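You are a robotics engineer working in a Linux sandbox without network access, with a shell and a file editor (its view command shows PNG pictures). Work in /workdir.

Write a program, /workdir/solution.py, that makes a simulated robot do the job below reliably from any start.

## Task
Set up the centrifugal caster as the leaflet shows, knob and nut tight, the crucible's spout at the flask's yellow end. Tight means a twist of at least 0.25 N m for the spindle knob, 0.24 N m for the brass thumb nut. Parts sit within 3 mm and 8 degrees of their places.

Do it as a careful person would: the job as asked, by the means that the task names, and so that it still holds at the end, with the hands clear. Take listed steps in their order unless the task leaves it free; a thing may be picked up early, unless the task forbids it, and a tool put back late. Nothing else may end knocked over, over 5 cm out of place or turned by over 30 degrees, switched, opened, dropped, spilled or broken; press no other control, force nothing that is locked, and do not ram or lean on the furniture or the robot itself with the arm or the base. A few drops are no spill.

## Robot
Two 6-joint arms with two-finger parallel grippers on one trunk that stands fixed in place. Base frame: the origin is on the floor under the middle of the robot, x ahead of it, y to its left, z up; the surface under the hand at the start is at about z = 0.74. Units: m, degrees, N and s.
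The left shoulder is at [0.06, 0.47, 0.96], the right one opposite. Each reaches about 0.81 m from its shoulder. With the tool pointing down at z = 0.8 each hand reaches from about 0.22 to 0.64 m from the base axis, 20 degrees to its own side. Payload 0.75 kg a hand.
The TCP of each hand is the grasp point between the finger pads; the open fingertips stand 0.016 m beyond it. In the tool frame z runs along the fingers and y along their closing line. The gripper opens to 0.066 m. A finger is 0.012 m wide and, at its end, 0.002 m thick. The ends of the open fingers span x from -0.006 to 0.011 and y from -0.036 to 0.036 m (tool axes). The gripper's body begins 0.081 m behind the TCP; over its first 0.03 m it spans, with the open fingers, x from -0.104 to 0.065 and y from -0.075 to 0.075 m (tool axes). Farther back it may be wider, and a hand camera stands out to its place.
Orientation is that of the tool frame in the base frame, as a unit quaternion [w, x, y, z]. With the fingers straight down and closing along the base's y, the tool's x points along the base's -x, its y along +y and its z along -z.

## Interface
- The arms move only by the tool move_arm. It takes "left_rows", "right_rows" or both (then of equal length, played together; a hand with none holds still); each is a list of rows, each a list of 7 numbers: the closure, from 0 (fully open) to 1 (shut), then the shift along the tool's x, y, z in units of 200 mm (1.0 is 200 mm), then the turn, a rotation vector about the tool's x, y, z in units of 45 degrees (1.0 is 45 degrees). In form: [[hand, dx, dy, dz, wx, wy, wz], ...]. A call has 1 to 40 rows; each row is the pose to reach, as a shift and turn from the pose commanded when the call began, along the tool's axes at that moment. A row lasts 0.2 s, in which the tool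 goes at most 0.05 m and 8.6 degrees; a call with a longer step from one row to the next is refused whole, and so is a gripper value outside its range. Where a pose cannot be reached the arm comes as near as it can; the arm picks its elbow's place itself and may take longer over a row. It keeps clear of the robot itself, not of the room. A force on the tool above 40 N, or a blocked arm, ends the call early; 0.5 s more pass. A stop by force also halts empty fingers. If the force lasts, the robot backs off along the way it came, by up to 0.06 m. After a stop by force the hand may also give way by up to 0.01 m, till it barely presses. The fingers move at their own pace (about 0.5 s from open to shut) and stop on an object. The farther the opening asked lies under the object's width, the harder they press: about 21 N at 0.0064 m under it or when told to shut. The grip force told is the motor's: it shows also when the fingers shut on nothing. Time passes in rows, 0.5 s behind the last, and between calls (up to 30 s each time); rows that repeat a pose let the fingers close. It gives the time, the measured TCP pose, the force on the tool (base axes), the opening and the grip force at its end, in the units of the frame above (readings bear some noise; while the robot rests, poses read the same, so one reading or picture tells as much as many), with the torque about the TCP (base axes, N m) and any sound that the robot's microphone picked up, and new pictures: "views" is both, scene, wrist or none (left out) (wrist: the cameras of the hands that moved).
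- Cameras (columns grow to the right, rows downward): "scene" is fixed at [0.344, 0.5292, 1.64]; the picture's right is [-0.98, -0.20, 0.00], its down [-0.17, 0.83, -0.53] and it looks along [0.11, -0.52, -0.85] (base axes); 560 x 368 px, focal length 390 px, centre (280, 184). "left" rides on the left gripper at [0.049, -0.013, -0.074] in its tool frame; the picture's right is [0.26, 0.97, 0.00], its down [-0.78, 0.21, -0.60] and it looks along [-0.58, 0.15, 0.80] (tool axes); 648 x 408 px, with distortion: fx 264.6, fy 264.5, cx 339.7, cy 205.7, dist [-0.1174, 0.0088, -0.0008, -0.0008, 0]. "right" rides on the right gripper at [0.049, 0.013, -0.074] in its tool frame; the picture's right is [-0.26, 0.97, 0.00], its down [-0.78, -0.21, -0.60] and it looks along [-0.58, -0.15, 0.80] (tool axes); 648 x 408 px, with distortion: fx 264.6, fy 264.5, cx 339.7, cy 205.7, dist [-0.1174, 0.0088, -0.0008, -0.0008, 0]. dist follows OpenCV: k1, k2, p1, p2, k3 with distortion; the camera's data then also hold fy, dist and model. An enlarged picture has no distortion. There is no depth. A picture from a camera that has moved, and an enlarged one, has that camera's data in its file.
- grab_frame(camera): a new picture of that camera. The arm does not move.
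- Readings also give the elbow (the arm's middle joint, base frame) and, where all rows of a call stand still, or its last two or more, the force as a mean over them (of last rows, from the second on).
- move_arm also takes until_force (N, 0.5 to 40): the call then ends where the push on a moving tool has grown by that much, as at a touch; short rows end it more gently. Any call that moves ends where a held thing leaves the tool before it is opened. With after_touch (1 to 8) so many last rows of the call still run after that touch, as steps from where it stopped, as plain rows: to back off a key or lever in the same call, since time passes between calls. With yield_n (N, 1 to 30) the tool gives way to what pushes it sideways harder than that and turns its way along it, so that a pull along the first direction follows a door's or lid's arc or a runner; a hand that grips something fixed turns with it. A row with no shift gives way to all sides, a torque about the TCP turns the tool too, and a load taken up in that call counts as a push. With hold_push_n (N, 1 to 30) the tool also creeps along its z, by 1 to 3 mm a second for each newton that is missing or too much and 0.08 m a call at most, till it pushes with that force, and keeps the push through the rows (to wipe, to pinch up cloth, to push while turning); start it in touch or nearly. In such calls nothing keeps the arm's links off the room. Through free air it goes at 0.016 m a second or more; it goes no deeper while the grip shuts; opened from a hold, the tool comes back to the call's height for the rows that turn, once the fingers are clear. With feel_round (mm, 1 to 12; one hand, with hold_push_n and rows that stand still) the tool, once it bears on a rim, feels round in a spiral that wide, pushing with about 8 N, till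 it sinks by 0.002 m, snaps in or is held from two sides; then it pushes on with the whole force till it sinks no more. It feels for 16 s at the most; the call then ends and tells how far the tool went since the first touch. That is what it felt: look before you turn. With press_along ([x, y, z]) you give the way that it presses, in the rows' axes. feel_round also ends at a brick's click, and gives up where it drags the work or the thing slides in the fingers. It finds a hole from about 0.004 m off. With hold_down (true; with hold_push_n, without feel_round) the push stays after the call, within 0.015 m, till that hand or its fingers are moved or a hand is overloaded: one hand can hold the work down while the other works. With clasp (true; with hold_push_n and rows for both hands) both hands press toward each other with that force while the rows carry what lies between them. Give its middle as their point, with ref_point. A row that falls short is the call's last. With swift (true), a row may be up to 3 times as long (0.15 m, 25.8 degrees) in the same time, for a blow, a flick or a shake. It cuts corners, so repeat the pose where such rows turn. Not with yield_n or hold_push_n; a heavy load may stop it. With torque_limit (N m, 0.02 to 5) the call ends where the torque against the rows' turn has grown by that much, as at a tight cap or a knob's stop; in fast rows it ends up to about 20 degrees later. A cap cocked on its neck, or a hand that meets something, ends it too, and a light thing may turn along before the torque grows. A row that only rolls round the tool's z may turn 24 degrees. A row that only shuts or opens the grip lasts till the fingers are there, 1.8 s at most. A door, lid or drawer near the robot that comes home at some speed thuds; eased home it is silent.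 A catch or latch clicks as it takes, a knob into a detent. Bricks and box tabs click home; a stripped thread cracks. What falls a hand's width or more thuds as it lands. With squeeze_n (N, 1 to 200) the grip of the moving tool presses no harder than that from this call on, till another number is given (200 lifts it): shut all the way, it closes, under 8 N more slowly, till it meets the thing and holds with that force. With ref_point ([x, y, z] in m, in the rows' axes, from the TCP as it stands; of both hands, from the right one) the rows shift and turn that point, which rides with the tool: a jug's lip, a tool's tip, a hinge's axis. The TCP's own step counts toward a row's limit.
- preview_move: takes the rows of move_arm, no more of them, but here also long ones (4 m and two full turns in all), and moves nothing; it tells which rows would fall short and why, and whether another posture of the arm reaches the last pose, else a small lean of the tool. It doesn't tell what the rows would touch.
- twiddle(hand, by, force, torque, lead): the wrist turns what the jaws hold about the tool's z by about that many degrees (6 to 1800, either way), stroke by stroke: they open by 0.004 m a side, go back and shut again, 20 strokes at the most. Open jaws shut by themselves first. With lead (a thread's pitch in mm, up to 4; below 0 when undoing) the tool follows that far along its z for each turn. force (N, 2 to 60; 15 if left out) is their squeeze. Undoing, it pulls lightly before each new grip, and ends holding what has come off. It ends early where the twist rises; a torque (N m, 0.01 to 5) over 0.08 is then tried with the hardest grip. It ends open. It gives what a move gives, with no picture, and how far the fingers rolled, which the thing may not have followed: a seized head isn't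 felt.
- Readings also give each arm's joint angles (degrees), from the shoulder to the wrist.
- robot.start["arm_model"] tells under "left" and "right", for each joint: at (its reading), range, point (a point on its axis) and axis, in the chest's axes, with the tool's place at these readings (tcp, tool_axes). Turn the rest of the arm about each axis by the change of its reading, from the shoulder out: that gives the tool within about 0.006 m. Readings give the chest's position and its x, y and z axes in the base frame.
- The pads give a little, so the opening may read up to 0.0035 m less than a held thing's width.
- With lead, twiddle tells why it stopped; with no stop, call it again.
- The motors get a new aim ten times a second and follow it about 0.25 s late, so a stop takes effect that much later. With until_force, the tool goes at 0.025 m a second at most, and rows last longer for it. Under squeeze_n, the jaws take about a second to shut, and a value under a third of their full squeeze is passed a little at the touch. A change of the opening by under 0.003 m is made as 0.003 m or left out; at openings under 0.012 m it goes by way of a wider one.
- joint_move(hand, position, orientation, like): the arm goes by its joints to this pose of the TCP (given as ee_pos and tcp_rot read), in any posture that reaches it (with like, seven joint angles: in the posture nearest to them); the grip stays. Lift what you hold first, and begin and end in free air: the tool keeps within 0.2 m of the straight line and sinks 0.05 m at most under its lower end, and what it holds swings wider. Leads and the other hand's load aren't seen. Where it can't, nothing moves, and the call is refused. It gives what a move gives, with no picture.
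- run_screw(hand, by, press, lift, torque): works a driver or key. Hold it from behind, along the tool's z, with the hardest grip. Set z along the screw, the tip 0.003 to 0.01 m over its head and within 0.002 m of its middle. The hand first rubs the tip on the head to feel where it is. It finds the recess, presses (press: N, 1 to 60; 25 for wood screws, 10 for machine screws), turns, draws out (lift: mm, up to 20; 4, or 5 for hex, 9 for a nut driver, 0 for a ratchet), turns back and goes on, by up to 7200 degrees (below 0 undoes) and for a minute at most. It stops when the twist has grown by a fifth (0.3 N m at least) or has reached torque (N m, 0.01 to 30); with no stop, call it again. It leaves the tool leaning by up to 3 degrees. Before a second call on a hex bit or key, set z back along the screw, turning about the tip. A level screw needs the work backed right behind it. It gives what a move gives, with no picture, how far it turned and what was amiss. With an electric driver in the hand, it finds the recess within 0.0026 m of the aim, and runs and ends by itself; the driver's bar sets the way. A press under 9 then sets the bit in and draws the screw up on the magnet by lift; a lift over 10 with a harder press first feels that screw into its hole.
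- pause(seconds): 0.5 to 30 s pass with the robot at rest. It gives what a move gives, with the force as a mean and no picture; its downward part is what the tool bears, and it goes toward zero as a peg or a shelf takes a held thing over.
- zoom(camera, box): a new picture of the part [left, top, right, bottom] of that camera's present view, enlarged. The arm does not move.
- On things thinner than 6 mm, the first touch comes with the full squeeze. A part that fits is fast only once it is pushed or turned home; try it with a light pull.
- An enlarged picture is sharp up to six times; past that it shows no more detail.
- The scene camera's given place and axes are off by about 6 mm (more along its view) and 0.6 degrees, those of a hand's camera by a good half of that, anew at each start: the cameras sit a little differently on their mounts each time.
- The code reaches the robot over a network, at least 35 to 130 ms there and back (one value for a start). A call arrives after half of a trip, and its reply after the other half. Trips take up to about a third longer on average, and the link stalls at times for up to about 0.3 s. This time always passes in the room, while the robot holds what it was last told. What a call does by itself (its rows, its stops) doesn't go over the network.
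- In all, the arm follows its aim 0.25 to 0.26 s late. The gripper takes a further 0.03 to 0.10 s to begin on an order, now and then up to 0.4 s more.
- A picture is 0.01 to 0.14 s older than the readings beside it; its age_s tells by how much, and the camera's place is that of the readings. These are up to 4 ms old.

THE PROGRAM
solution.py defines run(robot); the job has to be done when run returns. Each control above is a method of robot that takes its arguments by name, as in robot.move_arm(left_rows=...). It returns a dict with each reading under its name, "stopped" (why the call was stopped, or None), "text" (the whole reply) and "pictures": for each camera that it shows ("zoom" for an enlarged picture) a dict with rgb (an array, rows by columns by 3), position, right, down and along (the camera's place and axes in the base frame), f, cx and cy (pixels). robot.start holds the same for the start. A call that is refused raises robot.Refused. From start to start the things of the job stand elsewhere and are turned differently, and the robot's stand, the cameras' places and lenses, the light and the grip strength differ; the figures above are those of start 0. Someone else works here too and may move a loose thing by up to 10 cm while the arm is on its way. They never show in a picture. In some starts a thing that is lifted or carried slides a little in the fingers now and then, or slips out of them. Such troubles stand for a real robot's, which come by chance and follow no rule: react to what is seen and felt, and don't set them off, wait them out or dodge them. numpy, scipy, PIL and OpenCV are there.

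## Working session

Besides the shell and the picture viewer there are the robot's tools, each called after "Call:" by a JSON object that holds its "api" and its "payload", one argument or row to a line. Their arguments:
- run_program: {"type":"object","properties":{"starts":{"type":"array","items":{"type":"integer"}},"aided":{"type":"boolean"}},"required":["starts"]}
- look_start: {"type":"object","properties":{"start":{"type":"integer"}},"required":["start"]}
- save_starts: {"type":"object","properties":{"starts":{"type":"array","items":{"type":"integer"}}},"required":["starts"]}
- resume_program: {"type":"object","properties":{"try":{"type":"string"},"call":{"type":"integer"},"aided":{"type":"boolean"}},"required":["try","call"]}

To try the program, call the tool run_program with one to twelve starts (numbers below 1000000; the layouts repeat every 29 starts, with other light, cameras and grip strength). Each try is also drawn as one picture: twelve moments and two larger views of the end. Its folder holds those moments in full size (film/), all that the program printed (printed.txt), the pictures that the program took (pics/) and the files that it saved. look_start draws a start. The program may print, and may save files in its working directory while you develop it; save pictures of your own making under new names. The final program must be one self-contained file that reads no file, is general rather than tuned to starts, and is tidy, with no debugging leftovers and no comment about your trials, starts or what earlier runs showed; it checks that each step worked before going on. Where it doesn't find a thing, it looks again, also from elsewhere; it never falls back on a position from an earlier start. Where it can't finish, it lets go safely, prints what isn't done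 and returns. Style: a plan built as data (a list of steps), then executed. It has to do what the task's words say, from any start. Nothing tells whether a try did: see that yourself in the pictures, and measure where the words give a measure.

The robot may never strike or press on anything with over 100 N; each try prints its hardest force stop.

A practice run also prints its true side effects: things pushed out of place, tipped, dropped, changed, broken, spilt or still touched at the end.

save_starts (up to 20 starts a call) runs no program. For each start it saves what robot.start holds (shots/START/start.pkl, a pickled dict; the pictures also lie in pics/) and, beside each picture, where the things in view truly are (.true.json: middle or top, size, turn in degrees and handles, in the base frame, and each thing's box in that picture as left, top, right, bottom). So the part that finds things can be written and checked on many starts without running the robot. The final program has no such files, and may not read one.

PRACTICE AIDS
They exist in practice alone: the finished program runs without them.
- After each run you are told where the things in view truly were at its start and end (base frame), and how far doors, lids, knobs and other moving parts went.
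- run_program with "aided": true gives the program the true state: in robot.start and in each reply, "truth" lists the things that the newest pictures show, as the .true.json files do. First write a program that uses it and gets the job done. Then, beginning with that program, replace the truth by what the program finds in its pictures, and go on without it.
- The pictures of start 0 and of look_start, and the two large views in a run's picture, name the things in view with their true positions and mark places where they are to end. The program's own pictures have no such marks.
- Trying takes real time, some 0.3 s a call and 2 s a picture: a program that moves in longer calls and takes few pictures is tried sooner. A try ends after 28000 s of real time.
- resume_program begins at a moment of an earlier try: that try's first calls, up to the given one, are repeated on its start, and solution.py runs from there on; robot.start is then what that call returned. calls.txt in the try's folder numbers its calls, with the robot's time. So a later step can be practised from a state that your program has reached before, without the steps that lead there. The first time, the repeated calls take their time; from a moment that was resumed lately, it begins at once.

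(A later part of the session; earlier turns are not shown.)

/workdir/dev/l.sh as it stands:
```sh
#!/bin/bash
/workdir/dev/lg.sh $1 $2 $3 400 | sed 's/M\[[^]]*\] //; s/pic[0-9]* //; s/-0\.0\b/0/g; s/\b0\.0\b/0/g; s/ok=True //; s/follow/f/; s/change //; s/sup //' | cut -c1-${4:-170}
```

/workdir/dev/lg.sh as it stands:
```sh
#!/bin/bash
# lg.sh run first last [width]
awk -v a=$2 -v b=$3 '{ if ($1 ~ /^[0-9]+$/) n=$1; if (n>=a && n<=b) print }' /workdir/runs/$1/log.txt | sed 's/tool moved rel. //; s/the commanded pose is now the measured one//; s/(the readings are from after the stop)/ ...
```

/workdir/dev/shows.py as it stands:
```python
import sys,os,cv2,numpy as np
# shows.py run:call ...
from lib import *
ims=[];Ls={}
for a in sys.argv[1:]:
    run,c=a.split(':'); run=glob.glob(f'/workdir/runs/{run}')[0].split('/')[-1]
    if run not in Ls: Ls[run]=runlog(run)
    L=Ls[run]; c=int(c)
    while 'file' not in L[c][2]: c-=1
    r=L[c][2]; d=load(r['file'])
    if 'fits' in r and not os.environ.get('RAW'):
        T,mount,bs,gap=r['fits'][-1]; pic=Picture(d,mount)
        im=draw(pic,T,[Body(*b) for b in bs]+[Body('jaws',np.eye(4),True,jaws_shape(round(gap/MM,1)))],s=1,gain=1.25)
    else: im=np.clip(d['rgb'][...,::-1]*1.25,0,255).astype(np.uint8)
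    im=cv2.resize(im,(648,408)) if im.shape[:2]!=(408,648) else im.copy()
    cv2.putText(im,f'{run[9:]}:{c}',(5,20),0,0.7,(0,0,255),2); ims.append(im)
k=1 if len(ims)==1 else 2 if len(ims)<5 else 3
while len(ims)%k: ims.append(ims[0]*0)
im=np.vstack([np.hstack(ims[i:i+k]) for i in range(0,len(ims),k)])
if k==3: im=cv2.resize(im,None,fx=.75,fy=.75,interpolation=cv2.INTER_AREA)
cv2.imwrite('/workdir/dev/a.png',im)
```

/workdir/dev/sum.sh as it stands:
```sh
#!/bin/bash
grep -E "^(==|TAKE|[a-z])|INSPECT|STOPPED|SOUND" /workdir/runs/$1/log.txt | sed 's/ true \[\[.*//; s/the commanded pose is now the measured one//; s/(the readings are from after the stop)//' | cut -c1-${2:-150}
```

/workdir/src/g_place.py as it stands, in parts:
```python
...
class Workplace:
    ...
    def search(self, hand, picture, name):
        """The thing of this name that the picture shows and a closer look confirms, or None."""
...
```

Call:
{"api": "run_program", "payload": {
  "starts": [69,71,72,73,74,75,76,77,78,79,80,81],
  "aided": true
}}

```text
start 69: the program ran to its end; ended at 1423 s after 857 calls; force stops 0; side effects: none; picture: runs/034_start69/film.png
truly, at the start (base frame, m): caster arm middle [0.527, 0.126, 0.773], turned 179.0 degrees; spindle collar middle [0.347, 0.023, 0.745], turned 158.0 degrees; large counterweight middle [0.592, 0.217, 0.746], turned -108.0 degrees; large counterweight middle [0.578, 0.302, 0.746], turned -26.0 degrees; small counterweight middle [0.359, 0.235, 0.746], turned -93.0 degrees; crucible carriage middle [0.42, -0.065, 0.748], turned -12.0 degrees; crucible middle [0.359, -0.34, 0.758], turned 147.0 degrees; flask cradle middle [0.383, -0.197, 0.752], turned 162.0 degrees; plaster flask middle [0.47, -0.243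, 0.771], turned -78.0 degrees; spindle knob middle [0.438, 0.32, 0.75], turned 84.0 degrees; brass thumb nut middle [0.46, 0.253, 0.747], turned 143.0 degrees; flask rest middle [0.47, -0.242, 0.746], turned -78.0 degrees; pink wax ring middle [0.4, -0.465, 0.765], turned 0.0 degrees; pink wax ring middle [0.45, -0.465, 0.765], turned 0.0 degrees
truly, at the end (base frame, m): caster arm middle [0.555, -0.011, 0.835], turned -90.0 degrees; spindle collar middle [0.555, 0.005, 0.819], turned -151.0 degrees; large counterweight middle [0.557, 0.125, 0.82], turned -76.0 degrees; large counterweight middle [0.557, 0.125, 0.832], turned -46.0 degrees; small counterweight middle [0.557, 0.125, 0.844], turned -156.0 degrees; crucible carriage middle [0.556, -0.062, 0.822], turned 90.0 degrees; crucible middle [0.555, -0.07, 0.84], turned -91.0 degrees; flask cradle middle [0.555, -0.136, 0.826], turned -90.0 degrees; plaster flask middle [0.555, -0.136, 0.848], turned 180.0 degrees; spindle knob middle [0.555, 0.005, 0.834], turned -83.0 degrees; brass thumb nut middle [0.556, 0.125, 0.857], turned 23.0 degrees; pink wax ring middle [0.4, -0.465, 0.765], turned 0.0 degrees; green wax ring middle [0.4, -0.515, 0.764], turned 0.0 degrees; pink wax ring middle [0.45, -0.465, 0.765], turned 0.0 degrees; pink wax ring middle [0.4, -0.565, 0.765], turned 0.0 degrees; blue wax ring middle [0.45, -0.515, 0.764], turned 0.0 degrees
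[539] fit nut: the left arm stopped: stopped in row 5 (left hand): the held thing left the tool; the comm
steps 16/16 calls 857 pics 254 t=1423 real 2490 cpu 91

start 71: the program ran to its end; ended at 1241 s after 709 calls; force stops 0; side effects: none; picture: runs/034_start71/film.png
truly, at the start (base frame, m): caster arm middle [0.328, 0.098, 0.773], turned 88.0 degrees; spindle collar middle [0.613, 0.086, 0.745], turned 174.0 degrees; large counterweight middle [0.456, 0.256, 0.746], turned -30.0 degrees; large counterweight middle [0.544, 0.26, 0.746], turned 35.0 degrees; small counterweight middle [0.637, 0.252, 0.746], turned -66.0 degrees; crucible carriage middle [0.511, -0.089, 0.748], turned -103.0 degrees; crucible middle [0.311, -0.162, 0.758], turned 74.0 degrees; flask cradle middle [0.643, -0.137, 0.752], turned 145.0 degrees; plaster flask middle [0.47, -0.245, 0.771], turned -110.0 degrees; spindle knob middle [0.422, 0.359, 0.75], turned -73.0 degrees; brass thumb nut middle [0.35, 0.341, 0.747], turned -49.0 degrees; flask rest middle [0.47, -0.245, 0.746], turned -110.0 degrees; pink wax ring middle [0.35, -0.415, 0.765], turned 0.0 degrees; pink wax ring middle [0.4, -0.415, 0.765], turned 0.0 degrees; pink wax ring middle [0.45, -0.415, 0.765], turned 0.0 degrees
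truly, at the end (base frame, m): caster arm middle [0.505, 0.039, 0.835], turned -90.0 degrees; spindle collar middle [0.505, 0.055, 0.819], turned 44.0 degrees; large counterweight middle [0.505, 0.174, 0.82], turned -30.0 degrees; large counterweight middle [0.505, 0.175, 0.832], turned 75.0 degrees; small counterweight middle [0.506, 0.174, 0.844], turned -73.0 degrees; crucible carriage middle [0.505, -0.014, 0.822], turned -90.0 degrees; crucible middle [0.505, -0.022, 0.84], turned -90.0 degrees; flask cradle middle [0.506, -0.087, 0.826], turned 91.0 degrees; plaster flask middle [0.506, -0.087, 0.848], turned -179.0 degrees; spindle knob middle [0.505, 0.055, 0.834], turned 138.0 degrees; brass thumb nut middle [0.505, 0.175, 0.857], turned -153.0 degrees; green wax ring middle [0.35, -0.465, 0.764], turned 0.0 degrees; pink wax ring middle [0.35, -0.415, 0.765], turned 0.0 degrees; pink wax ring middle [0.35, -0.515, 0.765], turned 0.0 degrees; pink wax ring middle [0.4, -0.415, 0.765], turned 0.0 degrees; blue wax ring middle [0.4, -0.465, 0.764], turned 0.0 degrees
steps 16/16 calls 709 pics 213 t=1240 real 2196 cpu 82

start 72: the program ran to its end; ended at 1295 s after 762 calls; force stops 0; side effects: none; picture: runs/034_start72/film.png
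truly, at the start (base frame, m): caster arm middle [0.319, -0.023, 0.773], turned -82.0 degrees; spindle collar middle [0.402, 0.056, 0.745], turned 51.0 degrees; large counterweight middle [0.621, 0.143, 0.746], turned -156.0 degrees; large counterweight middle [0.512, -0.196, 0.746], turned 143.0 degrees; small counterweight middle [0.408, -0.137, 0.746], turned -44.0 degrees; crucible carriage middle [0.689, -0.296, 0.748], turned 127.0 degrees; crucible middle [0.375, -0.356, 0.758], turned 179.0 degrees; flask cradle middle [0.616, -0.193, 0.752], turned 88.0 degrees; plaster flask middle [0.525, -0.331, 0.771], turned -90.0 degrees; spindle knob middle [0.461, 0.158, 0.75], turned -12.0 degrees; brass thumb nut middle [0.432, 0.253, 0.747], turned -112.0 degrees; flask rest middle [0.525, -0.33, 0.746], turned -90.0 degrees; pink wax ring middle [0.35, -0.515, 0.765], turned 0.0 degrees; pink wax ring middle [0.4, -0.515, 0.765], turned 0.0 degrees; pink wax ring middle [0.45, -0.515, 0.765], turned 0.0 degrees; green wax ring middle [0.5, -0.515, 0.764], turned 0.0 degrees
truly, at the end (base frame, m): caster arm middle [0.505, -0.061, 0.835], turned -90.0 degrees; spindle collar middle [0.505, -0.045, 0.819], turned 32.0 degrees; large counterweight middle [0.505, 0.074, 0.82], turned 180.0 degrees; large counterweight middle [0.506, 0.075, 0.832], turned -174.0 degrees; small counterweight middle [0.506, 0.076, 0.844], turned -29.0 degrees; crucible carriage middle [0.506, -0.113, 0.822], turned 90.0 degrees; crucible middle [0.505, -0.121, 0.84], turned -90.0 degrees; flask cradle middle [0.505, -0.186, 0.826], turned -90.0 degrees; plaster flask middle [0.505, -0.187, 0.848], turned 180.0 degrees; spindle knob middle [0.505, -0.045, 0.834], turned 2.0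 degrees; brass thumb nut middle [0.505, 0.075, 0.857], turned 126.0 degrees; pink wax ring middle [0.35, -0.515, 0.765], turned 0.0 degrees; green wax ring middle [0.35, -0.565, 0.764], turned 0.0 degrees; pink wax ring middle [0.4, -0.515, 0.765], turned 0.0 degrees; blue wax ring middle [0.4, -0.565, 0.764], turned 0.0 degrees; pink wax ring middle [0.45, -0.515, 0.765], turned 0.0 degrees
[75] fit arm: the arm is not where it was
[395] fit small weight: the fingers do not get to the small weight
[402] fit small weight: the small weight is not where it was
steps 16/16 calls 762 pics 225 t=1295 real 2366 cpu 101

start 73: the program ran to its end; ended at 1309 s after 752 calls; force stops 0; side effects: none; picture: runs/034_start73/film.png
truly, at the start (base frame, m): caster arm middle [0.3, -0.114, 0.773], turned -98.0 degrees; spindle collar middle [0.359, 0.239, 0.745], turned -127.0 degrees; large counterweight middle [0.469, 0.104, 0.746], turned -41.0 degrees; large counterweight middle [0.603, 0.182, 0.746], turned -165.0 degrees; small counterweight middle [0.583, 0.081, 0.746], turned -139.0 degrees; crucible carriage middle [0.378, -0.364, 0.748], turned 87.0 degrees; crucible middle [0.46, -0.331, 0.758], turned 137.0 degrees; flask cradle middle [0.307, -0.438, 0.752], turned 94.0 degrees; plaster flask middle [0.587, -0.29, 0.771], turned -114.0 degrees; spindle knob middle [0.366, 0.164, 0.75], turned -161.0 degrees; brass thumb nut middle [0.273, 0.287, 0.747], turned -60.0 degrees; flask rest middle [0.588, -0.289, 0.746], turned -114.0 degrees; pink wax ring middle [0.35, -0.515, 0.765], turned 0.0 degrees; pink wax ring middle [0.4, -0.515, 0.765], turned 0.0 degrees; pink wax ring middle [0.45, -0.515, 0.765], turned 0.0 degrees;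 green wax ring middle [0.5, -0.515, 0.764], turned 0.0 degrees
truly, at the end (base frame, m): caster arm middle [0.505, -0.061, 0.835], turned -90.0 degrees; spindle collar middle [0.504, -0.045, 0.819], turned -28.0 degrees; large counterweight middle [0.505, 0.075, 0.82], turned -31.0 degrees; large counterweight middle [0.505, 0.075, 0.832], turned 170.0 degrees; small counterweight middle [0.505, 0.075, 0.844], turned 179.0 degrees; crucible carriage middle [0.506, -0.112, 0.822], turned 90.0 degrees; crucible middle [0.506, -0.12, 0.84], turned -90.0 degrees; flask cradle middle [0.506, -0.186, 0.826], turned 90.0 degrees; plaster flask middle [0.506, -0.186, 0.848], turned -180.0 degrees; spindle knob middle [0.505, -0.045, 0.834], turned -144.0 degrees; brass thumb nut middle [0.505, 0.075, 0.857], turned -20.0 degrees; pink wax ring middle [0.35, -0.515, 0.765], turned 0.0 degrees; pink wax ring middle [0.4, -0.515, 0.765], turned 0.0 degrees; green wax ring middle [0.35, -0.565, 0.764], turned 0.0 degrees; blue wax ring middle [0.4, -0.565, 0.764], turned 0.0 degrees; pink wax ring middle [0.45, -0.515, 0.765], turned 0.0 degrees
[92] fit arm: the arm is not where it was
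[627] fit cradle: the cradle does not sit right
steps 16/16 calls 752 pics 232 t=1309 real 2307 cpu 90

start 74: the program ran to its end; ended at 1155 s after 678 calls; force stops 0; side effects: none; picture: runs/034_start74/film.png
truly, at the start (base frame, m): caster arm middle [0.29, -0.199, 0.773], turned 105.0 degrees; spindle collar middle [0.531, 0.119, 0.745], turned -87.0 degrees; large counterweight middle [0.316, 0.074, 0.746], turned -69.0 degrees; large counterweight middle [0.471, 0.045, 0.746], turned -53.0 degrees; small counterweight middle [0.587, -0.056, 0.746], turned 130.0 degrees; crucible carriage middle [0.255, -0.436, 0.748], turned -4.0 degrees; crucible middle [0.381, -0.468, 0.758], turned 6.0 degrees; flask cradle middle [0.475, -0.282, 0.752], turned -7.0 degrees; plaster flask middle [0.518, -0.384, 0.771], turned -93.0 degrees; spindle knob middle [0.328, 0.163, 0.75], turned -147.0 degrees; brass thumb nut middle [0.241, 0.168, 0.747], turned -4.0 degrees; pink wax ring middle [0.4, -0.565, 0.765], turned 0.0 degrees; pink wax ring middle [0.35, -0.565, 0.765], turned 0.0 degrees; green wax ring middle [0.45, -0.565, 0.764], turned 0.0 degrees; pink wax ring middle [0.3, -0.565, 0.765], turned 0.0 degrees; green wax ring middle [0.5, -0.565, 0.764], turned 0.0 degrees
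truly, at the end (base frame, m): caster arm middle [0.456, -0.111, 0.835], turned -89.0 degrees; spindle collar middle [0.455, -0.095, 0.819], turned -46.0 degrees; large counterweight middle [0.454, 0.025, 0.832], turned -21.0 degrees; large counterweight middle [0.454, 0.025, 0.82], turned -36.0 degrees; small counterweight middle [0.455, 0.025, 0.844], turned 121.0 degrees; crucible carriage middle [0.457, -0.163, 0.822], turned 91.0 degrees; crucible middle [0.456, -0.17, 0.84], turned -89.0 degrees; flask cradle middle [0.457, -0.236, 0.826], turned 90.0 degrees; plaster flask middle [0.457, -0.236, 0.848], turned -180.0 degrees; spindle knob middle [0.455, -0.095, 0.834], turned 99.0 degrees; brass thumb nut middle [0.454, 0.025, 0.857], turned 40.0 degrees; pink wax ring middle [0.3, -0.565, 0.765], turned 0.0 degrees; pink wax ring middle [0.35, -0.565, 0.765], turned 0.0 degrees; pink wax ring middle [0.4, -0.565, 0.765], turned 0.0 degrees; green wax ring middle [0.3, -0.615, 0.764], turned 0.0 degrees; blue wax ring middle [0.35, -0.615, 0.764], turned 0.0 degrees
steps 16/16 calls 678 pics 212 t=1155 real 2084 cpu 81

start 75: the program ran to its end; ended at 1440 s after 853 calls; force stops 2, the hardest at 63 N; side effects: none; picture: runs/034_start75/film.png
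truly, at the start (base frame, m): caster arm middle [0.379, 0.044, 0.773], turned 97.0 degrees; spindle collar middle [0.643, 0.117, 0.745], turned -166.0 degrees; large counterweight middle [0.503, 0.187, 0.746], turned -50.0 degrees; large counterweight middle [0.382, 0.267, 0.746], turned -87.0 degrees; small counterweight middle [0.626, 0.243, 0.746], turned 32.0 degrees; crucible carriage middle [0.357, -0.324, 0.748], turned -177.0 degrees; crucible middle [0.368, -0.228, 0.758], turned 25.0 degrees; flask cradle middle [0.558, -0.096, 0.752], turned 136.0 degrees; plaster flask middle [0.552, -0.248, 0.771], turned -79.0 degrees; spindle knob middle [0.461, 0.272, 0.75], turned -92.0 degrees; brass thumb nut middle [0.369, 0.366, 0.747], turned 148.0 degrees; flask rest middle [0.552, -0.248, 0.746], turned -79.0 degrees; pink wax ring middle [0.4, -0.415, 0.765], turned 0.0 degrees; pink wax ring middle [0.45, -0.415, 0.765], turned 0.0 degrees; pink wax ring middle [0.5, -0.415, 0.765], turned 0.0 degrees; green wax ring middle [0.4, -0.465, 0.764], turned 0.0 degrees
truly, at the end (base frame, m): caster arm middle [0.556, 0.039, 0.835], turned -89.0 degrees; large counterweight middle [0.554, 0.175, 0.82], turned -76.0 degrees; large counterweight middle [0.554, 0.174, 0.832], turned -147.0 degrees; small counterweight middle [0.554, 0.174, 0.844], turned 76.0 degrees; crucible carriage middle [0.557, -0.014, 0.822], turned -88.0 degrees; crucible middle [0.558, -0.021, 0.84], turned -86.0 degrees; flask cradle middle [0.557, -0.087, 0.826], turned -90.0 degrees; plaster flask middle [0.557, -0.086, 0.848], turned -180.0 degrees; spindle knob middle [0.555, 0.055, 0.834], turned 132.0 degrees; brass thumb nut middle [0.553, 0.175, 0.857], turned 6.0 degrees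; green wax ring middle [0.4, -0.465, 0.764], turned 0.0 degrees; pink wax ring middle [0.4, -0.415, 0.765], turned 0.0 degrees; pink wax ring middle [0.4, -0.515, 0.765], turned 0.0 degrees; blue wax ring middle [0.45, -0.465, 0.764], turned 0.0 degrees; pink wax ring middle [0.45, -0.415, 0.765], turned 0.0 degrees; green wax ring middle [0.45, -0.515, 0.764], turned 0.0 degrees
[424] fit large weight: the large weight does not sit right
[429] fit large weight: the large weight is not where it was
[695] fit cradle: the cradle is not where it was
[702] fit cradle: the right arm stopped: stopped in row 4 (right hand): the force on the tool passed its lim
[706] fit cradle: the right arm stopped: stopped in row 9 (right hand): the force on the tool passed its lim
steps 16/16 calls 853 pics 275 t=1440 real 2538 cpu 101

start 76: the program ran to its end; ended at 1205 s after 680 calls; force stops 0; side effects: none; picture: runs/034_start76/film.png
truly, at the start (base frame, m): caster arm middle [0.393, -0.146, 0.773], turned 8.0 degrees; spindle collar middle [0.435, 0.144, 0.745], turned 172.0 degrees; large counterweight middle [0.344, 0.125, 0.746], turned 15.0 degrees; large counterweight middle [0.279, -0.015, 0.746], turned -146.0 degrees; small counterweight middle [0.461, 0.203, 0.746], turned -5.0 degrees; crucible carriage middle [0.476, -0.38, 0.748], turned 155.0 degrees; crucible middle [0.37, -0.281, 0.758], turned -134.0 degrees; flask cradle middle [0.285, -0.319, 0.752], turned 77.0 degrees; plaster flask middle [0.519, -0.273, 0.771], turned -94.0 degrees; spindle knob middle [0.374, 0.282, 0.75], turned 77.0 degrees; brass thumb nut middle [0.26, 0.225, 0.747], turned -46.0 degrees; flask rest middle [0.52, -0.272, 0.746], turned -94.0 degrees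; pink wax ring middle [0.3, -0.465, 0.765], turned 0.0 degrees; pink wax ring middle [0.35, -0.465, 0.765], turned 0.0 degrees
truly, at the end (base frame, m): caster arm middle [0.455, -0.011, 0.835], turned -90.0 degrees; spindle collar middle [0.456, 0.004, 0.819], turned -167.0 degrees; large counterweight middle [0.455, 0.125, 0.82], turned 29.0 degrees; large counterweight middle [0.454, 0.126, 0.832], turned -122.0 degrees; small counterweight middle [0.455, 0.125, 0.844], turned 12.0 degrees; crucible carriage middle [0.456, -0.063, 0.822], turned -90.0 degrees; crucible middle [0.456, -0.069, 0.84], turned -89.0 degrees; flask cradle middle [0.455, -0.137, 0.826], turned 90.0 degrees; plaster flask middle [0.455, -0.136, 0.848], turned 180.0 degrees; spindle knob middle [0.455, 0.005, 0.834], turned 90.0 degrees; brass thumb nut middle [0.455, 0.125, 0.857], turned -92.0 degrees; pink wax ring middle [0.3, -0.465, 0.765], turned 0.0 degrees; pink wax ring middle [0.35, -0.465, 0.765], turned 0.0 degrees; green wax ring middle [0.3, -0.515, 0.764], turned 0.0 degrees; blue wax ring middle [0.35, -0.515, 0.764], turned 0.0 degrees; pink wax ring middle [0.4, -0.465, 0.765], turned 0.0 degrees
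[75] fit arm: the arm is not where it was
[377] fit nut: the left arm stopped: stopped in row 5 (left hand): the held thing left the tool; the comm
steps 16/16 calls 680 pics 211 t=1204 real 2186 cpu 92

start 77: the program ran to its end; ended at 1484 s after 948 calls; force stops 0; side effects: none; picture: runs/034_start77/film.png
truly, at the start (base frame, m): caster arm middle [0.408, 0.019, 0.773], turned -81.0 degrees; spindle collar middle [0.484, 0.253, 0.745], turned 133.0 degrees; large counterweight middle [0.384, 0.24, 0.746], turned -146.0 degrees; large counterweight middle [0.512, 0.169, 0.746], turned 156.0 degrees; small counterweight middle [0.647, 0.158, 0.746], turned 137.0 degrees; crucible carriage middle [0.508, -0.121, 0.748], turned -113.0 degrees; crucible middle [0.452, -0.308, 0.758], turned 177.0 degrees; flask cradle middle [0.652, -0.296, 0.752], turned 170.0 degrees; plaster flask middle [0.529, -0.223, 0.771], turned -78.0 degrees; spindle knob middle [0.613, 0.281, 0.75], turned -91.0 degrees; brass thumb nut middle [0.46, 0.32, 0.747], turned -85.0 degrees; flask rest middle [0.529, -0.222, 0.746], turned -78.0 degrees
truly, at the end (base frame, m): caster arm middle [0.605, -0.011, 0.835], turned -92.0 degrees; large counterweight middle [0.61, 0.125, 0.832], turned 122.0 degrees; large counterweight middle [0.611, 0.125, 0.82], turned 176.0 degrees; small counterweight middle [0.611, 0.125, 0.844], turned 134.0 degrees; crucible carriage middle [0.434, -0.234, 0.748], turned -180.0 degrees; crucible middle [0.452, -0.308, 0.758], turned 177.0 degrees; flask cradle middle [0.652, -0.296, 0.752], turned 170.0 degrees; plaster flask middle [0.529, -0.223, 0.771], turned -78.0 degrees; spindle knob middle [0.605, 0.005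, 0.834], turned -99.0 degrees; brass thumb nut middle [0.61, 0.125, 0.857], turned 139.0 degrees; leaflet middle [0.878, 0.083, 0.873], turned -82.0 degrees; pink wax ring middle [0.45, -0.465, 0.765], turned 0.0 degrees; green wax ring middle [0.45, -0.515, 0.764], turned 0.0 degrees; pink wax ring middle [0.45, -0.565, 0.765], turned 0.0 degrees; pink wax ring middle [0.5, -0.465, 0.765], turned 0.0 degrees; blue wax ring middle [0.5, -0.515, 0.764], turned 0.0 degrees
[473] fit large weight: the large weight is not where it was
[945] tighten nut: the nut does not get tight
[947] tighten nut: no hand can turn the nut
[948] tighten nut: no hand can turn the nut
[948] tighten nut: no hand can turn the nut
[948] tighten nut: no hand can turn the nut
[948] tighten nut: no hand can turn the nut
[948] tighten nut: no hand can turn the nut
[948] tighten nut: no hand can turn the nut
RuntimeError: too many troubles

start 78: the program ran to its end; ended at 1297 s after 774 calls; force stops 0; side effects: none; picture: runs/034_start78/film.png
truly, at the start (base frame, m): caster arm middle [0.345, 0.015, 0.773], turned -83.0 degrees; spindle collar middle [0.354, 0.286, 0.745], turned -103.0 degrees; large counterweight middle [0.438, 0.119, 0.746], turned 96.0 degrees; large counterweight middle [0.598, 0.269, 0.746], turned -101.0 degrees; small counterweight middle [0.542, 0.184, 0.746], turned 98.0 degrees; crucible carriage middle [0.592, -0.127, 0.748], turned 101.0 degrees; crucible middle [0.466, -0.232, 0.758], turned -146.0 degrees; flask cradle middle [0.477, -0.103, 0.752], turned -56.0 degrees; plaster flask middle [0.653, -0.266, 0.771], turned -114.0 degrees; spindle knob middle [0.492, 0.354, 0.75], turned 13.0 degrees; brass thumb nut middle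 [0.414, 0.322, 0.747], turned -29.0 degrees; pink wax ring middle [0.4, -0.415, 0.765], turned 0.0 degrees; pink wax ring middle [0.45, -0.415, 0.765], turned 0.0 degrees; pink wax ring middle [0.5, -0.415, 0.765], turned 0.0 degrees; green wax ring middle [0.4, -0.465, 0.764], turned 0.0 degrees
truly, at the end (base frame, m): caster arm middle [0.555, 0.039, 0.835], turned -90.0 degrees; spindle collar middle [0.554, 0.055, 0.819], turned 149.0 degrees; large counterweight middle [0.555, 0.174, 0.832], turned 91.0 degrees; large counterweight middle [0.555, 0.175, 0.82], turned -76.0 degrees; small counterweight middle [0.555, 0.174, 0.844], turned 104.0 degrees; crucible carriage middle [0.555, -0.014, 0.822], turned 91.0 degrees; crucible middle [0.556, -0.021, 0.84], turned -86.0 degrees; flask cradle middle [0.555, -0.088, 0.826], turned -90.0 degrees; plaster flask middle [0.555, -0.088, 0.848], turned 180.0 degrees; spindle knob middle [0.555, 0.055, 0.834], turned -136.0 degrees; brass thumb nut middle [0.555, 0.175, 0.857], turned -88.0 degrees; green wax ring middle [0.4, -0.465, 0.764], turned 0.0 degrees; pink wax ring middle [0.4, -0.415, 0.765], turned 0.0 degrees; pink wax ring middle [0.4, -0.515, 0.765], turned 0.0 degrees; pink wax ring middle [0.45, -0.415, 0.765], turned 0.0 degrees; blue wax ring middle [0.45, -0.465, 0.764], turned 0.0 degrees
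[360] fit large weight: the large weight is not where it was
[705] fit flask: the flask is not where it was
steps 16/16 calls 774 pics 240 t=1297 real 2351 cpu 97

start 79: the program ran to its end; ended at 1216 s after 721 calls; force stops 0; side effects: none; picture: runs/034_start79/film.png
truly, at the start (base frame, m): caster arm middle [0.294, -0.084, 0.773], turned 90.0 degrees; spindle collar middle [0.378, 0.03, 0.745], turned 103.0 degrees; large counterweight middle [0.671, 0.211, 0.746], turned 16.0 degrees; large counterweight middle [0.592, 0.102, 0.746], turned 44.0 degrees; small counterweight middle [0.501, 0.049, 0.746], turned 36.0 degrees; crucible carriage middle [0.415, -0.263, 0.748], turned 158.0 degrees; crucible middle [0.38, -0.388, 0.758], turned -115.0 degrees; flask cradle middle [0.371, -0.058, 0.752], turned 131.0 degrees; plaster flask middle [0.555, -0.41, 0.771], turned -107.0 degrees; spindle knob middle [0.389, 0.176, 0.75], turned -125.0 degrees; brass thumb nut middle [0.31, 0.222, 0.747], turned -52.0 degrees; flask rest middle [0.555, -0.409, 0.746], turned -107.0 degrees; pink wax ring middle [0.35, -0.565, 0.765], turned 0.0 degrees; pink wax ring middle [0.4, -0.565, 0.765], turned 0.0 degrees; pink wax ring middle [0.45, -0.565, 0.765], turned 0.0 degrees; green wax ring middle [0.5, -0.565, 0.764], turned 0.0 degrees
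truly, at the end (base frame, m): caster arm middle [0.506, -0.111, 0.835], turned -89.0 degrees; spindle collar middle [0.506, -0.095, 0.819], turned 89.0 degrees; large counterweight middle [0.505, 0.024, 0.832], turned -1.0 degrees; large counterweight middle [0.504, 0.024, 0.82], turned 49.0 degrees; small counterweight middle [0.505, 0.025, 0.844], turned 0.0 degrees; crucible carriage middle [0.506, -0.163, 0.822], turned -89.0 degrees; crucible middle [0.506, -0.171, 0.84], turned -89.0 degrees; flask cradle middle [0.507, -0.237, 0.826], turned 90.0 degrees; plaster flask middle [0.507, -0.238, 0.848], turned -180.0 degrees; spindle knob middle [0.505, -0.095, 0.834], turned 154.0 degrees; brass thumb nut middle [0.504, 0.025, 0.857], turned 161.0 degrees; pink wax ring middle [0.35, -0.565, 0.765], turned 0.0 degrees; pink wax ring middle [0.4, -0.565, 0.765], turned 0.0 degrees; green wax ring middle [0.35, -0.615, 0.764], turned 0.0 degrees; pink wax ring middle [0.45, -0.565, 0.765], turned 0.0 degrees; blue wax ring middle [0.4, -0.615, 0.764], turned 0.0 degrees
[85] make room for arm: the left arm stopped: stopped in row 5 (left hand): the held thing left the tool; the comm
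steps 16/16 calls 721 pics 223 t=1216 real 2289 cpu 86

start 80: the program ran to its end; ended at 1255 s after 754 calls; force stops 0; side effects: none; picture: runs/034_start80/film.png
truly, at the start (base frame, m): caster arm middle [0.25, 0.011, 0.773], turned 103.0 degrees; spindle collar middle [0.44, 0.104, 0.745], turned 113.0 degrees; large counterweight middle [0.592, 0.243, 0.746], turned 48.0 degrees; large counterweight middle [0.369, 0.092, 0.746], turned -158.0 degrees; small counterweight middle [0.563, 0.142, 0.746], turned 98.0 degrees; crucible carriage middle [0.252, -0.225, 0.748], turned -36.0 degrees; crucible middle [0.289, -0.44, 0.758], turned -158.0 degrees; flask cradle middle [0.345, -0.248, 0.752], turned -63.0 degrees; plaster flask middle [0.533, -0.293, 0.771], turned -109.0 degrees; spindle knob middle [0.378, 0.246, 0.75], turned -166.0 degrees; brass thumb nut middle [0.287, 0.211, 0.747], turned 93.0 degrees; flask rest middle [0.533, -0.292, 0.746], turned -109.0 degrees; pink wax ring middle [0.4, -0.515, 0.765], turned 0.0 degrees; green wax ring middle [0.45, -0.515, 0.764], turned 0.0 degrees; pink wax ring middle [0.35, -0.515, 0.765], turned 0.0 degrees; green wax ring middle [0.5, -0.515, 0.764], turned 0.0 degrees
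truly, at the end (base frame, m): caster arm middle [0.455, -0.061, 0.835], turned -90.0 degrees; spindle collar middle [0.456, -0.044, 0.819], turned 88.0 degrees; large counterweight middle [0.456, 0.074, 0.832], turned 23.0 degrees; large counterweight middle [0.456, 0.074, 0.82], turned -149.0 degrees; small counterweight middle [0.455, 0.074, 0.844], turned 100.0 degrees; crucible carriage middle [0.456, -0.114, 0.822], turned 90.0 degrees; crucible middle [0.455, -0.122, 0.84], turned -90.0 degrees; flask cradle middle [0.456, -0.187, 0.826], turned -90.0 degrees; plaster flask middle [0.456, -0.188, 0.848], turned -180.0 degrees; spindle knob middle [0.455, -0.045, 0.834], turned 120.0 degrees; brass thumb nut middle [0.455, 0.075, 0.857], turned 61.0 degrees; pink wax ring middle [0.3, -0.515, 0.765], turned 0.0 degrees; pink wax ring middle [0.35, -0.515, 0.765], turned 0.0 degrees; green wax ring middle [0.3, -0.565, 0.764], turned 0.0 degrees; pink wax ring middle [0.4, -0.515, 0.765], turned 0.0 degrees; blue wax ring middle [0.35, -0.565, 0.764], turned 0.0 degrees
[654] fit cradle: the cradle does not sit right
steps 16/16 calls 754 pics 213 t=1255 real 2345 cpu 80

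start 81: the program ran to its end; ended at 1254 s after 740 calls; force stops 0; side effects: none; picture: runs/034_start81/film.png
truly, at the start (base frame, m): caster arm middle [0.394, -0.146, 0.773], turned -86.0 degrees; spindle collar middle [0.609, 0.155, 0.745], turned -82.0 degrees; large counterweight middle [0.527, 0.159, 0.746], turned -74.0 degrees; large counterweight middle [0.407, 0.09, 0.746], turned 35.0 degrees; small counterweight middle [0.411, 0.186, 0.746], turned 109.0 degrees; crucible carriage middle [0.622, -0.204, 0.748], turned -14.0 degrees; crucible middle [0.515, -0.419, 0.758], turned -87.0 degrees; flask cradle middle [0.514, -0.203, 0.752], turned -173.0 degrees; plaster flask middle [0.486, -0.321, 0.771], turned -96.0 degrees; spindle knob middle [0.553, 0.257, 0.75], turned 2.0 degrees; brass thumb nut middle [0.418, 0.276, 0.747], turned -165.0 degrees; flask rest middle [0.486, -0.32, 0.746], turned -96.0 degrees
truly, at the end (base frame, m): caster arm middle [0.555, -0.061, 0.835], turned -90.0 degrees; spindle collar middle [0.555, -0.045, 0.819], turned -30.0 degrees; large counterweight middle [0.556, 0.075, 0.82], turned -42.0 degrees; large counterweight middle [0.556, 0.076, 0.832], turned 89.0 degrees; small counterweight middle [0.555, 0.075, 0.844], turned 178.0 degrees; crucible carriage middle [0.555, -0.113, 0.822], turned 90.0 degrees; crucible middle [0.556, -0.121, 0.84], turned -90.0 degrees; flask cradle middle [0.555, -0.187, 0.826], turned -91.0 degrees; plaster flask middle [0.555, -0.186, 0.848], turned 179.0 degrees; spindle knob middle [0.555, -0.045, 0.834], turned 177.0 degrees; brass thumb nut middle [0.556, 0.075, 0.857], turned -122.0 degrees; pink wax ring middle [0.4, -0.515, 0.765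], turned 0.0 degrees; green wax ring middle [0.4, -0.565, 0.764], turned 0.0 degrees; pink wax ring middle [0.45, -0.515, 0.765], turned 0.0 degrees; blue wax ring middle [0.45, -0.565, 0.764], turned 0.0 degrees; pink wax ring middle [0.4, -0.615, 0.765], turned 0.0 degrees
[79] make room for arm: the carriage is not where it was
steps 16/16 calls 740 pics 222 t=1254 real 2325 cpu 88
```

```bash
cd /workdir && dev/sum.sh 034_start77 | tail -32 | head -22; awk '/DONE fit nut/{f=1} f' runs/034_start77/log.txt | sed 's/M\[[^]]*\] //; s/pic[0-9]* //; s/-0\.0\b/0/g; s/\b0\.0\b/0/g; s/ok=True //; s/follow/f/; s/sup //' | cut -c1-130 > /tmp/n.txt; head -30 /tmp/n.txt; echo ...; grep -n "does not get tight" /tmp/n.txt; awk '/does not get tight/{exit} {a[NR]=$0} END{for(i=NR-28;i<NR;i++) print a[i]}' /tmp/n.txt
```

```text
  INSPECT knob miss (0.6 -0.4 0.8)(-0.1 0.0 0.1) sup 0.97
== DONE fit knob: call 210 t=372.6
== DONE tighten knob: call 468 t=758.7
TAKE large weight l cost 0.9 w52 lean 28 cant 0 slant 0 at (518.5 177.3 740.0) to (616.9 132.6 814.1)
fit the large weight: the large weight is not where it was
== RECOVER: call 473 t=768.0
TAKE large weight l cost 1.0 w52 lean 32 cant 0 slant 0 at (609.2 193.6 740.0) to (616.9 132.6 814.1)
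  INSPECT large weight miss (0.6 -0.2 0.5)(0.0 0.1 -0.0) sup 0.85
== DONE fit large weight: call 503 t=814.6
TAKE large weight l cost 1.2 w52 lean 32 cant 0 slant 0 at (390.6 249.2 740.0) to (616.7 132.7 826.0)
  INSPECT large weight miss (0.4 0.8 0.3)(0.9 0.0 0.0) sup 0.69
== DONE fit large weight: call 530 t=859.5
TAKE small weight l cost 0.7 w40 lean 32 cant -0 slant 0 at (661.4 224.3 740.0) to (616.5 132.7 838.0)
  INSPECT small weight miss (0.5 -0.1 0.6)(0.1 -0.3 -0.0) sup 0.75
== DONE fit small weight: call 556 t=897.9
TAKE nut l cost 1.3 w30 lean 32 cant 0 slant 0 at (467.6 329.9 740.0) to (616.4 132.5 856.9)
  INSPECT nut miss (-0.1 -0.7 1.0)(0.1 0.1 -0.4) sup 0.93
== DONE fit nut: call 581 t=938.8
tighten the nut: the nut does not get tight
== RECOVER: call 945 t=1478.6
tighten the nut: no hand can turn the nut
== RECOVER: call 947 t=1482.0
== DONE fit nut: call 581 t=938.8
  582 l grip 48 F(1.4 -1.1 0.4) gap 48.3/0
  583 l f 13 to (612.2 131.7 938.3) miss (0.3 -0.5 6.3)(-0.3 -0.5 -0.1) F(-10.8 8.9 -2.5) gap 48.3/0.1
  584 l nut 0.96/136 tool moved rel. (0.2 -1.3 0.2)(0.1 -0.1 -0.5)
  585 l f 5 to (612.2 133.0 902.3) miss (-0.3 -0.1 1.2)(0 -0.1 -0.2) F(-4.0 2.5 -0.7) gap 48.3/0
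  586 l nut 0.98/136 tool moved rel. (-0.2 0.7 -0.3)(0.1 0.1 -0.1)
  587 l f 3 to (612.2 132.5 882.3) miss (-0.5 -0.2 -2.3)(0.1 0.2 -0.5) F(-6.1 5.6 -1.1) gap 48.3/0.1
  588 l nut 0.99/136 tool moved rel. (0.1 0.5 0.1)(0 0.1 0.2)
  589 l f 1 to (612.0 132.1 878.3) miss (0.5 -0.5 0.9)(-0.3 -0.1 -0.1) F(-3.4 1.8 -1.3) gap 48.3/0.3
  590 l nut 0.97/136 tool moved rel. (-0.1 0.1 0)(0 0 0.1)
  591 l grip 0 F(-4.8 5.6 0.8) gap 30.0/25.1
  592 swing -105 M 0.14 gap 29.9
  593 l grip 48 F(-6.1 0.9 -0.4) gap 47.9/0
  594 swing 105 M -0.1 gap 47.9
  595 l f 1 to (612.0 131.9 878.0) miss (-0.2 -0.3 0.4)(0 0.1 -0.1) F(0.5 -0.9 -0.4) gap 47.9/0.1
  596 l nut 0.98/131 tool moved rel. (0.1 -0.1 -0.2)(0 0 0.5)
  597 l grip 0 F(-2.2 2.0 0.3) gap 29.6/25.1
  598 swing -105 M 0.13 gap 29.5
  599 l grip 48 F(-6.2 1.6 -0.8) gap 47.5/0.1
  600 swing 105 M -0.1 gap 47.5
  601 l f 1 to (611.9 131.9 877.7) miss (-0.6 -0.2 -2.2)(0 0.3 0) F(-7.4 5.4 -1.7) gap 47.5/0.2
  602 l f 1 to (611.9 131.9 877.7) miss (-0.2 0.5 -2.2)(0.1 0.1 0.2) F(-6.2 5.7 -1.7) gap 47.5/0.2
  603 l f 2 to (611.9 131.9 878.8) miss (0.2 -0.1 -2.0)(0 -0.1 -0.2) F(3.9 -5.2 -0.3) gap 47.5/0.1
  604 l nut 1.00/136 tool moved rel. (0 0.1 0.1)(0 0 1.8)
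  605 l grip 0 F(-0.3 0.5 0.1) gap 30.0/24.7
  606 swing -105 M 0.14 gap 30.0
  607 l grip 48 F(-6.7 2.0 0.4) gap 48.0/0
  608 swing 105 M -0.06 gap 48.0
  609 l nut 0.99/131 tool moved rel. (0 -0.2 -0.3)(0 0 -0.9)
  610 l grip 0 F(-12.4 11.7 0.1) gap 29.4/24.7
...
366:tighten the nut: the nut does not get tight
  918 swing -15 M 0.32 gap 30.1
  919 swing -7 M 0.19 gap 30.0
  920 swing -7 M 0.13 gap 29.4
  921 swing -7 M 0.26 gap 29.7
  922 swing -7 M 0.24 gap 30.0
  923 swing -7 M 0.11 gap 30.0
  924 swing -7 M 0.18 gap 29.4
  925 swing -7 M 0.42 gap 29.6
  926 swing -8 M 0.35 gap 30.0
  927 swing -8 M 0.22 gap 30.0
  928 swing -8 M 0.15 gap 29.5
  929 l grip 48 F(-10.3 4.6 -0.6) gap 48.4/0
  930 swing 105 M -0.09 gap 48.4
  931 l nut 1.00/111 tool moved rel. (-0.2 0.9 -0.3)(0 0.1 -13.1)
  932 l grip 0 F(4.6 -7.0 9.3) gap 30.0/24.7
  933 swing -15 M 0.17 gap 29.5
  934 swing -15 M 0.18 gap 30.0
  935 swing -15 M 0.05 gap 29.5
  936 swing -15 M 0.24 gap 30.0
  937 swing -7 M 0.15 gap 30.0
  938 swing -7 M 0.11 gap 29.5
  939 swing -8 M 0.49 gap 29.6
  940 swing -8 M 0.29 gap 30.0
  941 swing -8 M 0.21 gap 30.0
  942 swing -7 M 0.14 gap 29.5
  943 l grip 48 F(-6.4 2.2 1.2) gap 47.5/0
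  944 swing 105 M -0.06 gap 47.5
  945 l f 1 to (611.7 131.7 870.7) miss (-0.2 0.2 -2.0)(0 0.1 0.1) F(1.9 -0.9 -1.1) gap 47.5/0.1
```

```bash
cd /workdir && dev/l.sh 034_start75 690 716 200
```

```text
  690 l grip 48 F(-16.8 6.9 -1.2) gap 48.4/0
  691 l f 5 to (568.4 192.9 893.4) miss (1.3 -0.2 2.7)(0 -0.2 0.1) F(-2.2 1.2 -0.2) gap 48.4/0.2
== DONE tighten nut: call 691 t=1167.0
TAKE cradle r cost 3.8 w56 lean -24 cant 0 slant 0 at (502.2 -124.8 740.0) to (577.1 -66.8 813.6)
  692 l f 23 to (280.0 420.0 1060.0) miss (-1.3 0.1 -0.4)(-0.1 -0.6 0) F(-0.5 -0.3 0.2) gap 48.4/0.1
  694 r f 39 to (494.9 -124.8 819.2) miss (0.9 0.3 0)(0.2 -0.1 0.1) F(0.5 1.7 -0.6) gap 66.0/0
  695 r cradle ok=False 0.29/234 (0 0 0)(0 0 0)
fit the cradle: the cradle is not where it was
== RECOVER: call 695 t=1182.9
  696 l grip 60 F(0.6 1.6 -0.5) gap 60.5/0
  698 r f 39 to (470.0 -150.0 1020.0) miss (-0.1 -0.3 0.9)(0 -0.1 -0.1) F(-2.7 -2.8 -2.6) gap 66.0/0.1
TAKE cradle r cost 4.0 w56 lean -24 cant 0 slant 0 at (548.4 -146.2 740.0) to (577.1 -66.8 813.6)
   STOPPED move_arm stopped in row 4 (right hand): the force on the tool passed its limit at 48 N ; 
  702 r f 42 to (541.2 -146.1 819.2) miss (0.2 1.7 33.4)(0.1 -1.1 0.9) F(-5.4 -5.1 7.2) gap 64.7/0
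fit the cradle: the right arm stopped: stopped in row 4 (right hand): the force on the tool passed its limit at 48 N ; 
== RECOVER: call 702 t=1205.2
  703 l grip 66 F(-0.3 0.5 0.4) gap 66.0/0
  704 r f 6 to (541.4 -144.4 912.6) miss (2.5 2.1 11.0)(1.2 -1.5 -0.2) F(2.9 1.8 0.8) gap 66.0/0.1
  705 JUMP
TAKE cradle r cost 4.0 w56 lean -24 cant 0 slant 0 at (548.4 -146.2 740.0) to (577.1 -66.8 813.6)
   STOPPED move_arm stopped in row 9 (right hand): the force on the tool passed its limit at 63 N ; 
  706 r f 9 to (541.2 -146.1 819.2) miss (4.0 -1.4 49.9)(0.6 -1.5 -0.2) F(-4.3 -4.0 1.2) gap 65.8/0
fit the cradle: the right arm stopped: stopped in row 9 (right hand): the force on the tool passed its limit at 63 N ; 
== RECOVER: call 706 t=1212.4
  707 r f 6 to (545.1 -147.5 929.1) miss (0.8 3.6 10.4)(0.8 -1.0 0.6) F(0.5 1.7 -1.8) gap 65.8/0.1
  708 JUMP
TAKE cradle r cost 4.0 w56 lean -24 cant 0 slant 0 at (548.4 -146.2 740.0) to (577.1 -66.8 813.6)
  709 r f 10 to (541.2 -146.1 819.2) miss (-0.3 1.1 -0.5)(0.1 0 0) F(0.1 -0.2 -1.4) gap 65.8/0
  710 r cradle 0.95/268 (1.0 4.9 0.9)(0.3 -0.4 0.6)
  711 r f 4 to (541.8 -149.9 783.2) miss (-0.4 -0.5 -1.0)(-0.1 0 0.1) F(1.7 1.6 -0.4) gap 65.8/0.1
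  712 r cradle 0.91/268 (-0.3 -0.2 -0.1)(-0.1 0 0)
  713 r f 2 to (542.3 -149.8 763.3) miss (-0.3 -0.7 1.6)(0.1 0 -0.1) F(-3.2 -2.6 0) gap 65.8/0.3
  714 r cradle 0.88/268 (0.2 0.9 0)(0 0.1 0.1)
  715 r f 2 to (541.9 -150.8 759.2) miss (0.3 0 -1.1)(0 0 -0.2) F(1.2 0.9 -1.1) gap 65.8/0.3
  716 r grip 0 F(-0.4 -0.9 0.4) gap 55.7/33.5
```

```bash
cd /workdir/dev && cat > t66.py <<'E'
import glob,re,sys
for pat in sys.argv[1:]:
  for f in sorted(glob.glob(f'/workdir/runs/{pat}/log.txt')):
    cur=None; out=[]
    for l in open(f):
        m=re.match(r'== DONE fit (nut|knob)',l)
        if m: cur=m.group(1); out=[]; continue
        if cur and l.startswith('=='):
            S=[s for s in out if len(s)>2]; free=[s[1] for s in out if len(s)==2]
            print(f.split('/')[-2],cur,'F',out[0][0] if out else None,'strokes',len(out),'free',sorted(free)[len(free)//3] if free else None)
            for s in S[-int(__import__('os').environ.get('N',2)):]: print('    ',' '.join('%d'%round(x*100) for x in s[1:]))
            cur=None
        if cur:
            m=re.search(r'grip 0 .*gap [\d.]+/([\d.]+)',l)
            if m: out.append([float(m.group(1))])
            m=re.search(r'swing -\d+ M (\S+)',l)
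            if m: out[-1].append(float(m.group(1)))
E
N=30 python3 t66.py 034_start77; N=1 python3 t66.py '034_*' '031_*' | paste - - | cut -c1-150; python3 shows.py 034_start77:931 034_start77:700
```

```text
034_start77 knob F 24.6 strokes 44 free 0.14
     5 5 16 13
     9 3 13 15
     6 2 17 11
     6 5 12 15
     12 28 36 45 35
     49 40 25 39 58 62
     46 52 28 34 50 63
034_start77 nut F 25.1 strokes 34 free 0.13
     10 13 8 7 7 13 11
     12 9 6 4 10 17 7
     10 10 5 -4 15 13 11
     12 9 9 15 15 27 51 35
     29 23 17 33 30 18 6 19 34 26 22 22 30
     32 26 19 21 26 19 -2 17 38 27 23 23 32
     37 23 20 23 28 17 -1 14 31 32 25 21 33
     30 24 25 8 31 16 13 3 39 31 25 17 30
     31 29 27 16 27 12 18 -1 36 34 25 14 35
     29 32 27 13 25 22 4 5 34 33 27 19 37
     36 34 29 14 33 22 13 4 38 34 29 13 35
     31 39 23 15 22 27 16 6 29 38 28 23 33
     28 37 31 14 16 31 19 6 27 39 31 19 30
     33 39 30 18 20 27 20 8 24 41 33 23 32
     20 29 20 15 30 28 16 18 43 35 23 13
     21 32 19 13 26 24 11 18 42 35 22 15
     17 18 5 24 15 11 49 29 21 14
034_start69 knob F 23.9 strokes 28 free 0.15	     65 44 25 36 28 43 36 38 61 57
034_start69 nut F 23.9 strokes 21 free 0.12	     27 21 6 30 39 55 57
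034_start71 knob F 33.0 strokes 19 free 0.12	     7 6 10 29 45 66 52 35 65 91
034_start71 nut F 32.9 strokes 20 free 0.07	     42 46 32 20 38 43 39 26 40 62 40 28 29 59 42
034_start72 knob F 22.9 strokes 20 free 0.14	     47 30 54 71 66
034_start72 nut F 22.7 strokes 20 free 0.06	     11 30 25 15 23 29 23 17 15 40 31 19 20 45
034_start73 knob F 30.4 strokes 19 free 0.1	     6 27 31 51 62 80
034_start73 nut F 29.7 strokes 20 free 0.08	     18 45 51 38 55 12 50 39 47 6 33 20 38 40 9
034_start74 knob F 33.2 strokes 19 free 0.06	     6 6 7 10 25 36 50 66 90
034_start74 nut F 32.6 strokes 20 free 0.07	     52 46 29 18 37 44 25 17 30 47 25 17 29 50 37
034_start75 knob F 32.8 strokes 22 free 0.19	     75 93
034_start75 nut F 33.1 strokes 20 free 0.1	     15 47 29 18 30 46 33 18 33 51 43 19 29 58
034_start76 knob F 32.8 strokes 19 free 0.12	     10 28 40 55 79 63
034_start76 nut F 33.2 strokes 20 free 0.06	     22 44 33 18 19 49 30 22 14 49 44 26 40 19 37
034_start77 knob F 24.6 strokes 44 free 0.14	     46 52 28 34 50 63
034_start77 nut F 25.1 strokes 34 free 0.13	     17 18 5 24 15 11 49 29 21 14
034_start78 knob F 22.7 strokes 21 free 0.19	     36 54 60 47 33 62 44 45 30 68 52 56 47 59
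034_start78 nut F 23.4 strokes 20 free 0.09	     10 28 18 13 20 38 27 17 21 40 28 18 21 41
034_start79 knob F 33.3 strokes 19 free 0.07	     42 59 82
034_start79 nut F 32.9 strokes 20 free 0.13	     30 54 38 27 11 35 36 23 8 51 43 34 11 48 47
034_start80 knob F 22.7 strokes 21 free 0.07	     29 11 50 40 29 10 61 33 26 13 62 46 33 17 70
034_start80 nut F 23.1 strokes 23 free 0.05	     10 18 7 14 34 22 12 11 30 27 9 12 35 20
034_start81 knob F 32.7 strokes 21 free 0.2	     48 45 76 56 41 27 43 47 50 38 76 62 60 35
034_start81 nut F 32.9 strokes 20 free 0.13	     41 35 26 21 53 30 14 6 32 21 23 20 42 37 34
031_start42 knob F 31.8 strokes 20 free 0.12	     79 68
031_start42 nut F 32.0 strokes 20 free 0.08	     37 23 8 52 41 29 11 45 39 28 13 45 41 30 19
031_start47 knob F 27.8 strokes 19 free 0.09	     11 27 33 51 71 59
031_start47 nut F 27.9 strokes 20 free 0.06	     35 27 14 13 40 23 11 19 44 30 21 19 48 23 20
031_start49 knob F 32.2 strokes 20 free 0.19	     12 19 45 45 40 31 73 90
031_start49 nut F 33.5 strokes 19 free 0.06	     14 20 22 37 45 49 40 26 20 66 53
031_start51 knob F 22.9 strokes 19 free 0.05	     22 30 49 75 51
031_start51 nut F 23.0 strokes 20 free 0.05	     18 25 16 14 22 33 31 17 20 39 29 12 13 38 27
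031_start53 knob F 33.1 strokes 19 free 0.06	     4 2 4 7 19 27 30 55 84
031_start53 nut F 32.5 strokes 20 free 0.09	     30 15 37 40 24 11 27 34 25 11 29 48 29 16 33
031_start54 knob F 33.2 strokes 19 free 0.1	     10 11 19 25 37 53 80 89
031_start54 nut F 32.9 strokes 20 free 0.06	     18 30 51 33 23 28 56 42 27 28 64 44 27 25 55
031_start56 knob F 25.9 strokes 19 free 0.21	     37 43 70 66
031_start56 nut F 26.1 strokes 20 free 0.07	     27 31 19 12 20 33 22 12 22 33 29 15 16 35 30
031_start57 knob F 33.2 strokes 19 free 0.08	     14 33 52 76 73
031_start57 nut F 33.1 strokes 20 free 0.07	     40 39 29 9 34 49 28 15 33 47 35 16 29 43 33
031_start60 knob F 32.8 strokes 20 free 0.13	     16 13 11 2 16 37 60 71
031_start60 nut F 33.6 strokes 20 free 0.07	     40 22 12 36 44 28 18 30 41 29 17 28 52 28 18
031_start61 knob F 20.3 strokes 29 free 0.14	     55 34 49 40 44 28 62 47 52 40
031_start61 nut F 21.3 strokes 21 free 0.07	     44 31 18 14 44 26 20 1 30 28 20 18 39 33 17
031_start62 knob F 32.9 strokes 19 free 0.1	     8 9 22 32 44 64 81
031_start62 nut F 33.0 strokes 20 free 0.07	     20 32 47 37 23 34 55 39 28 30 58 45 28 25 55
```

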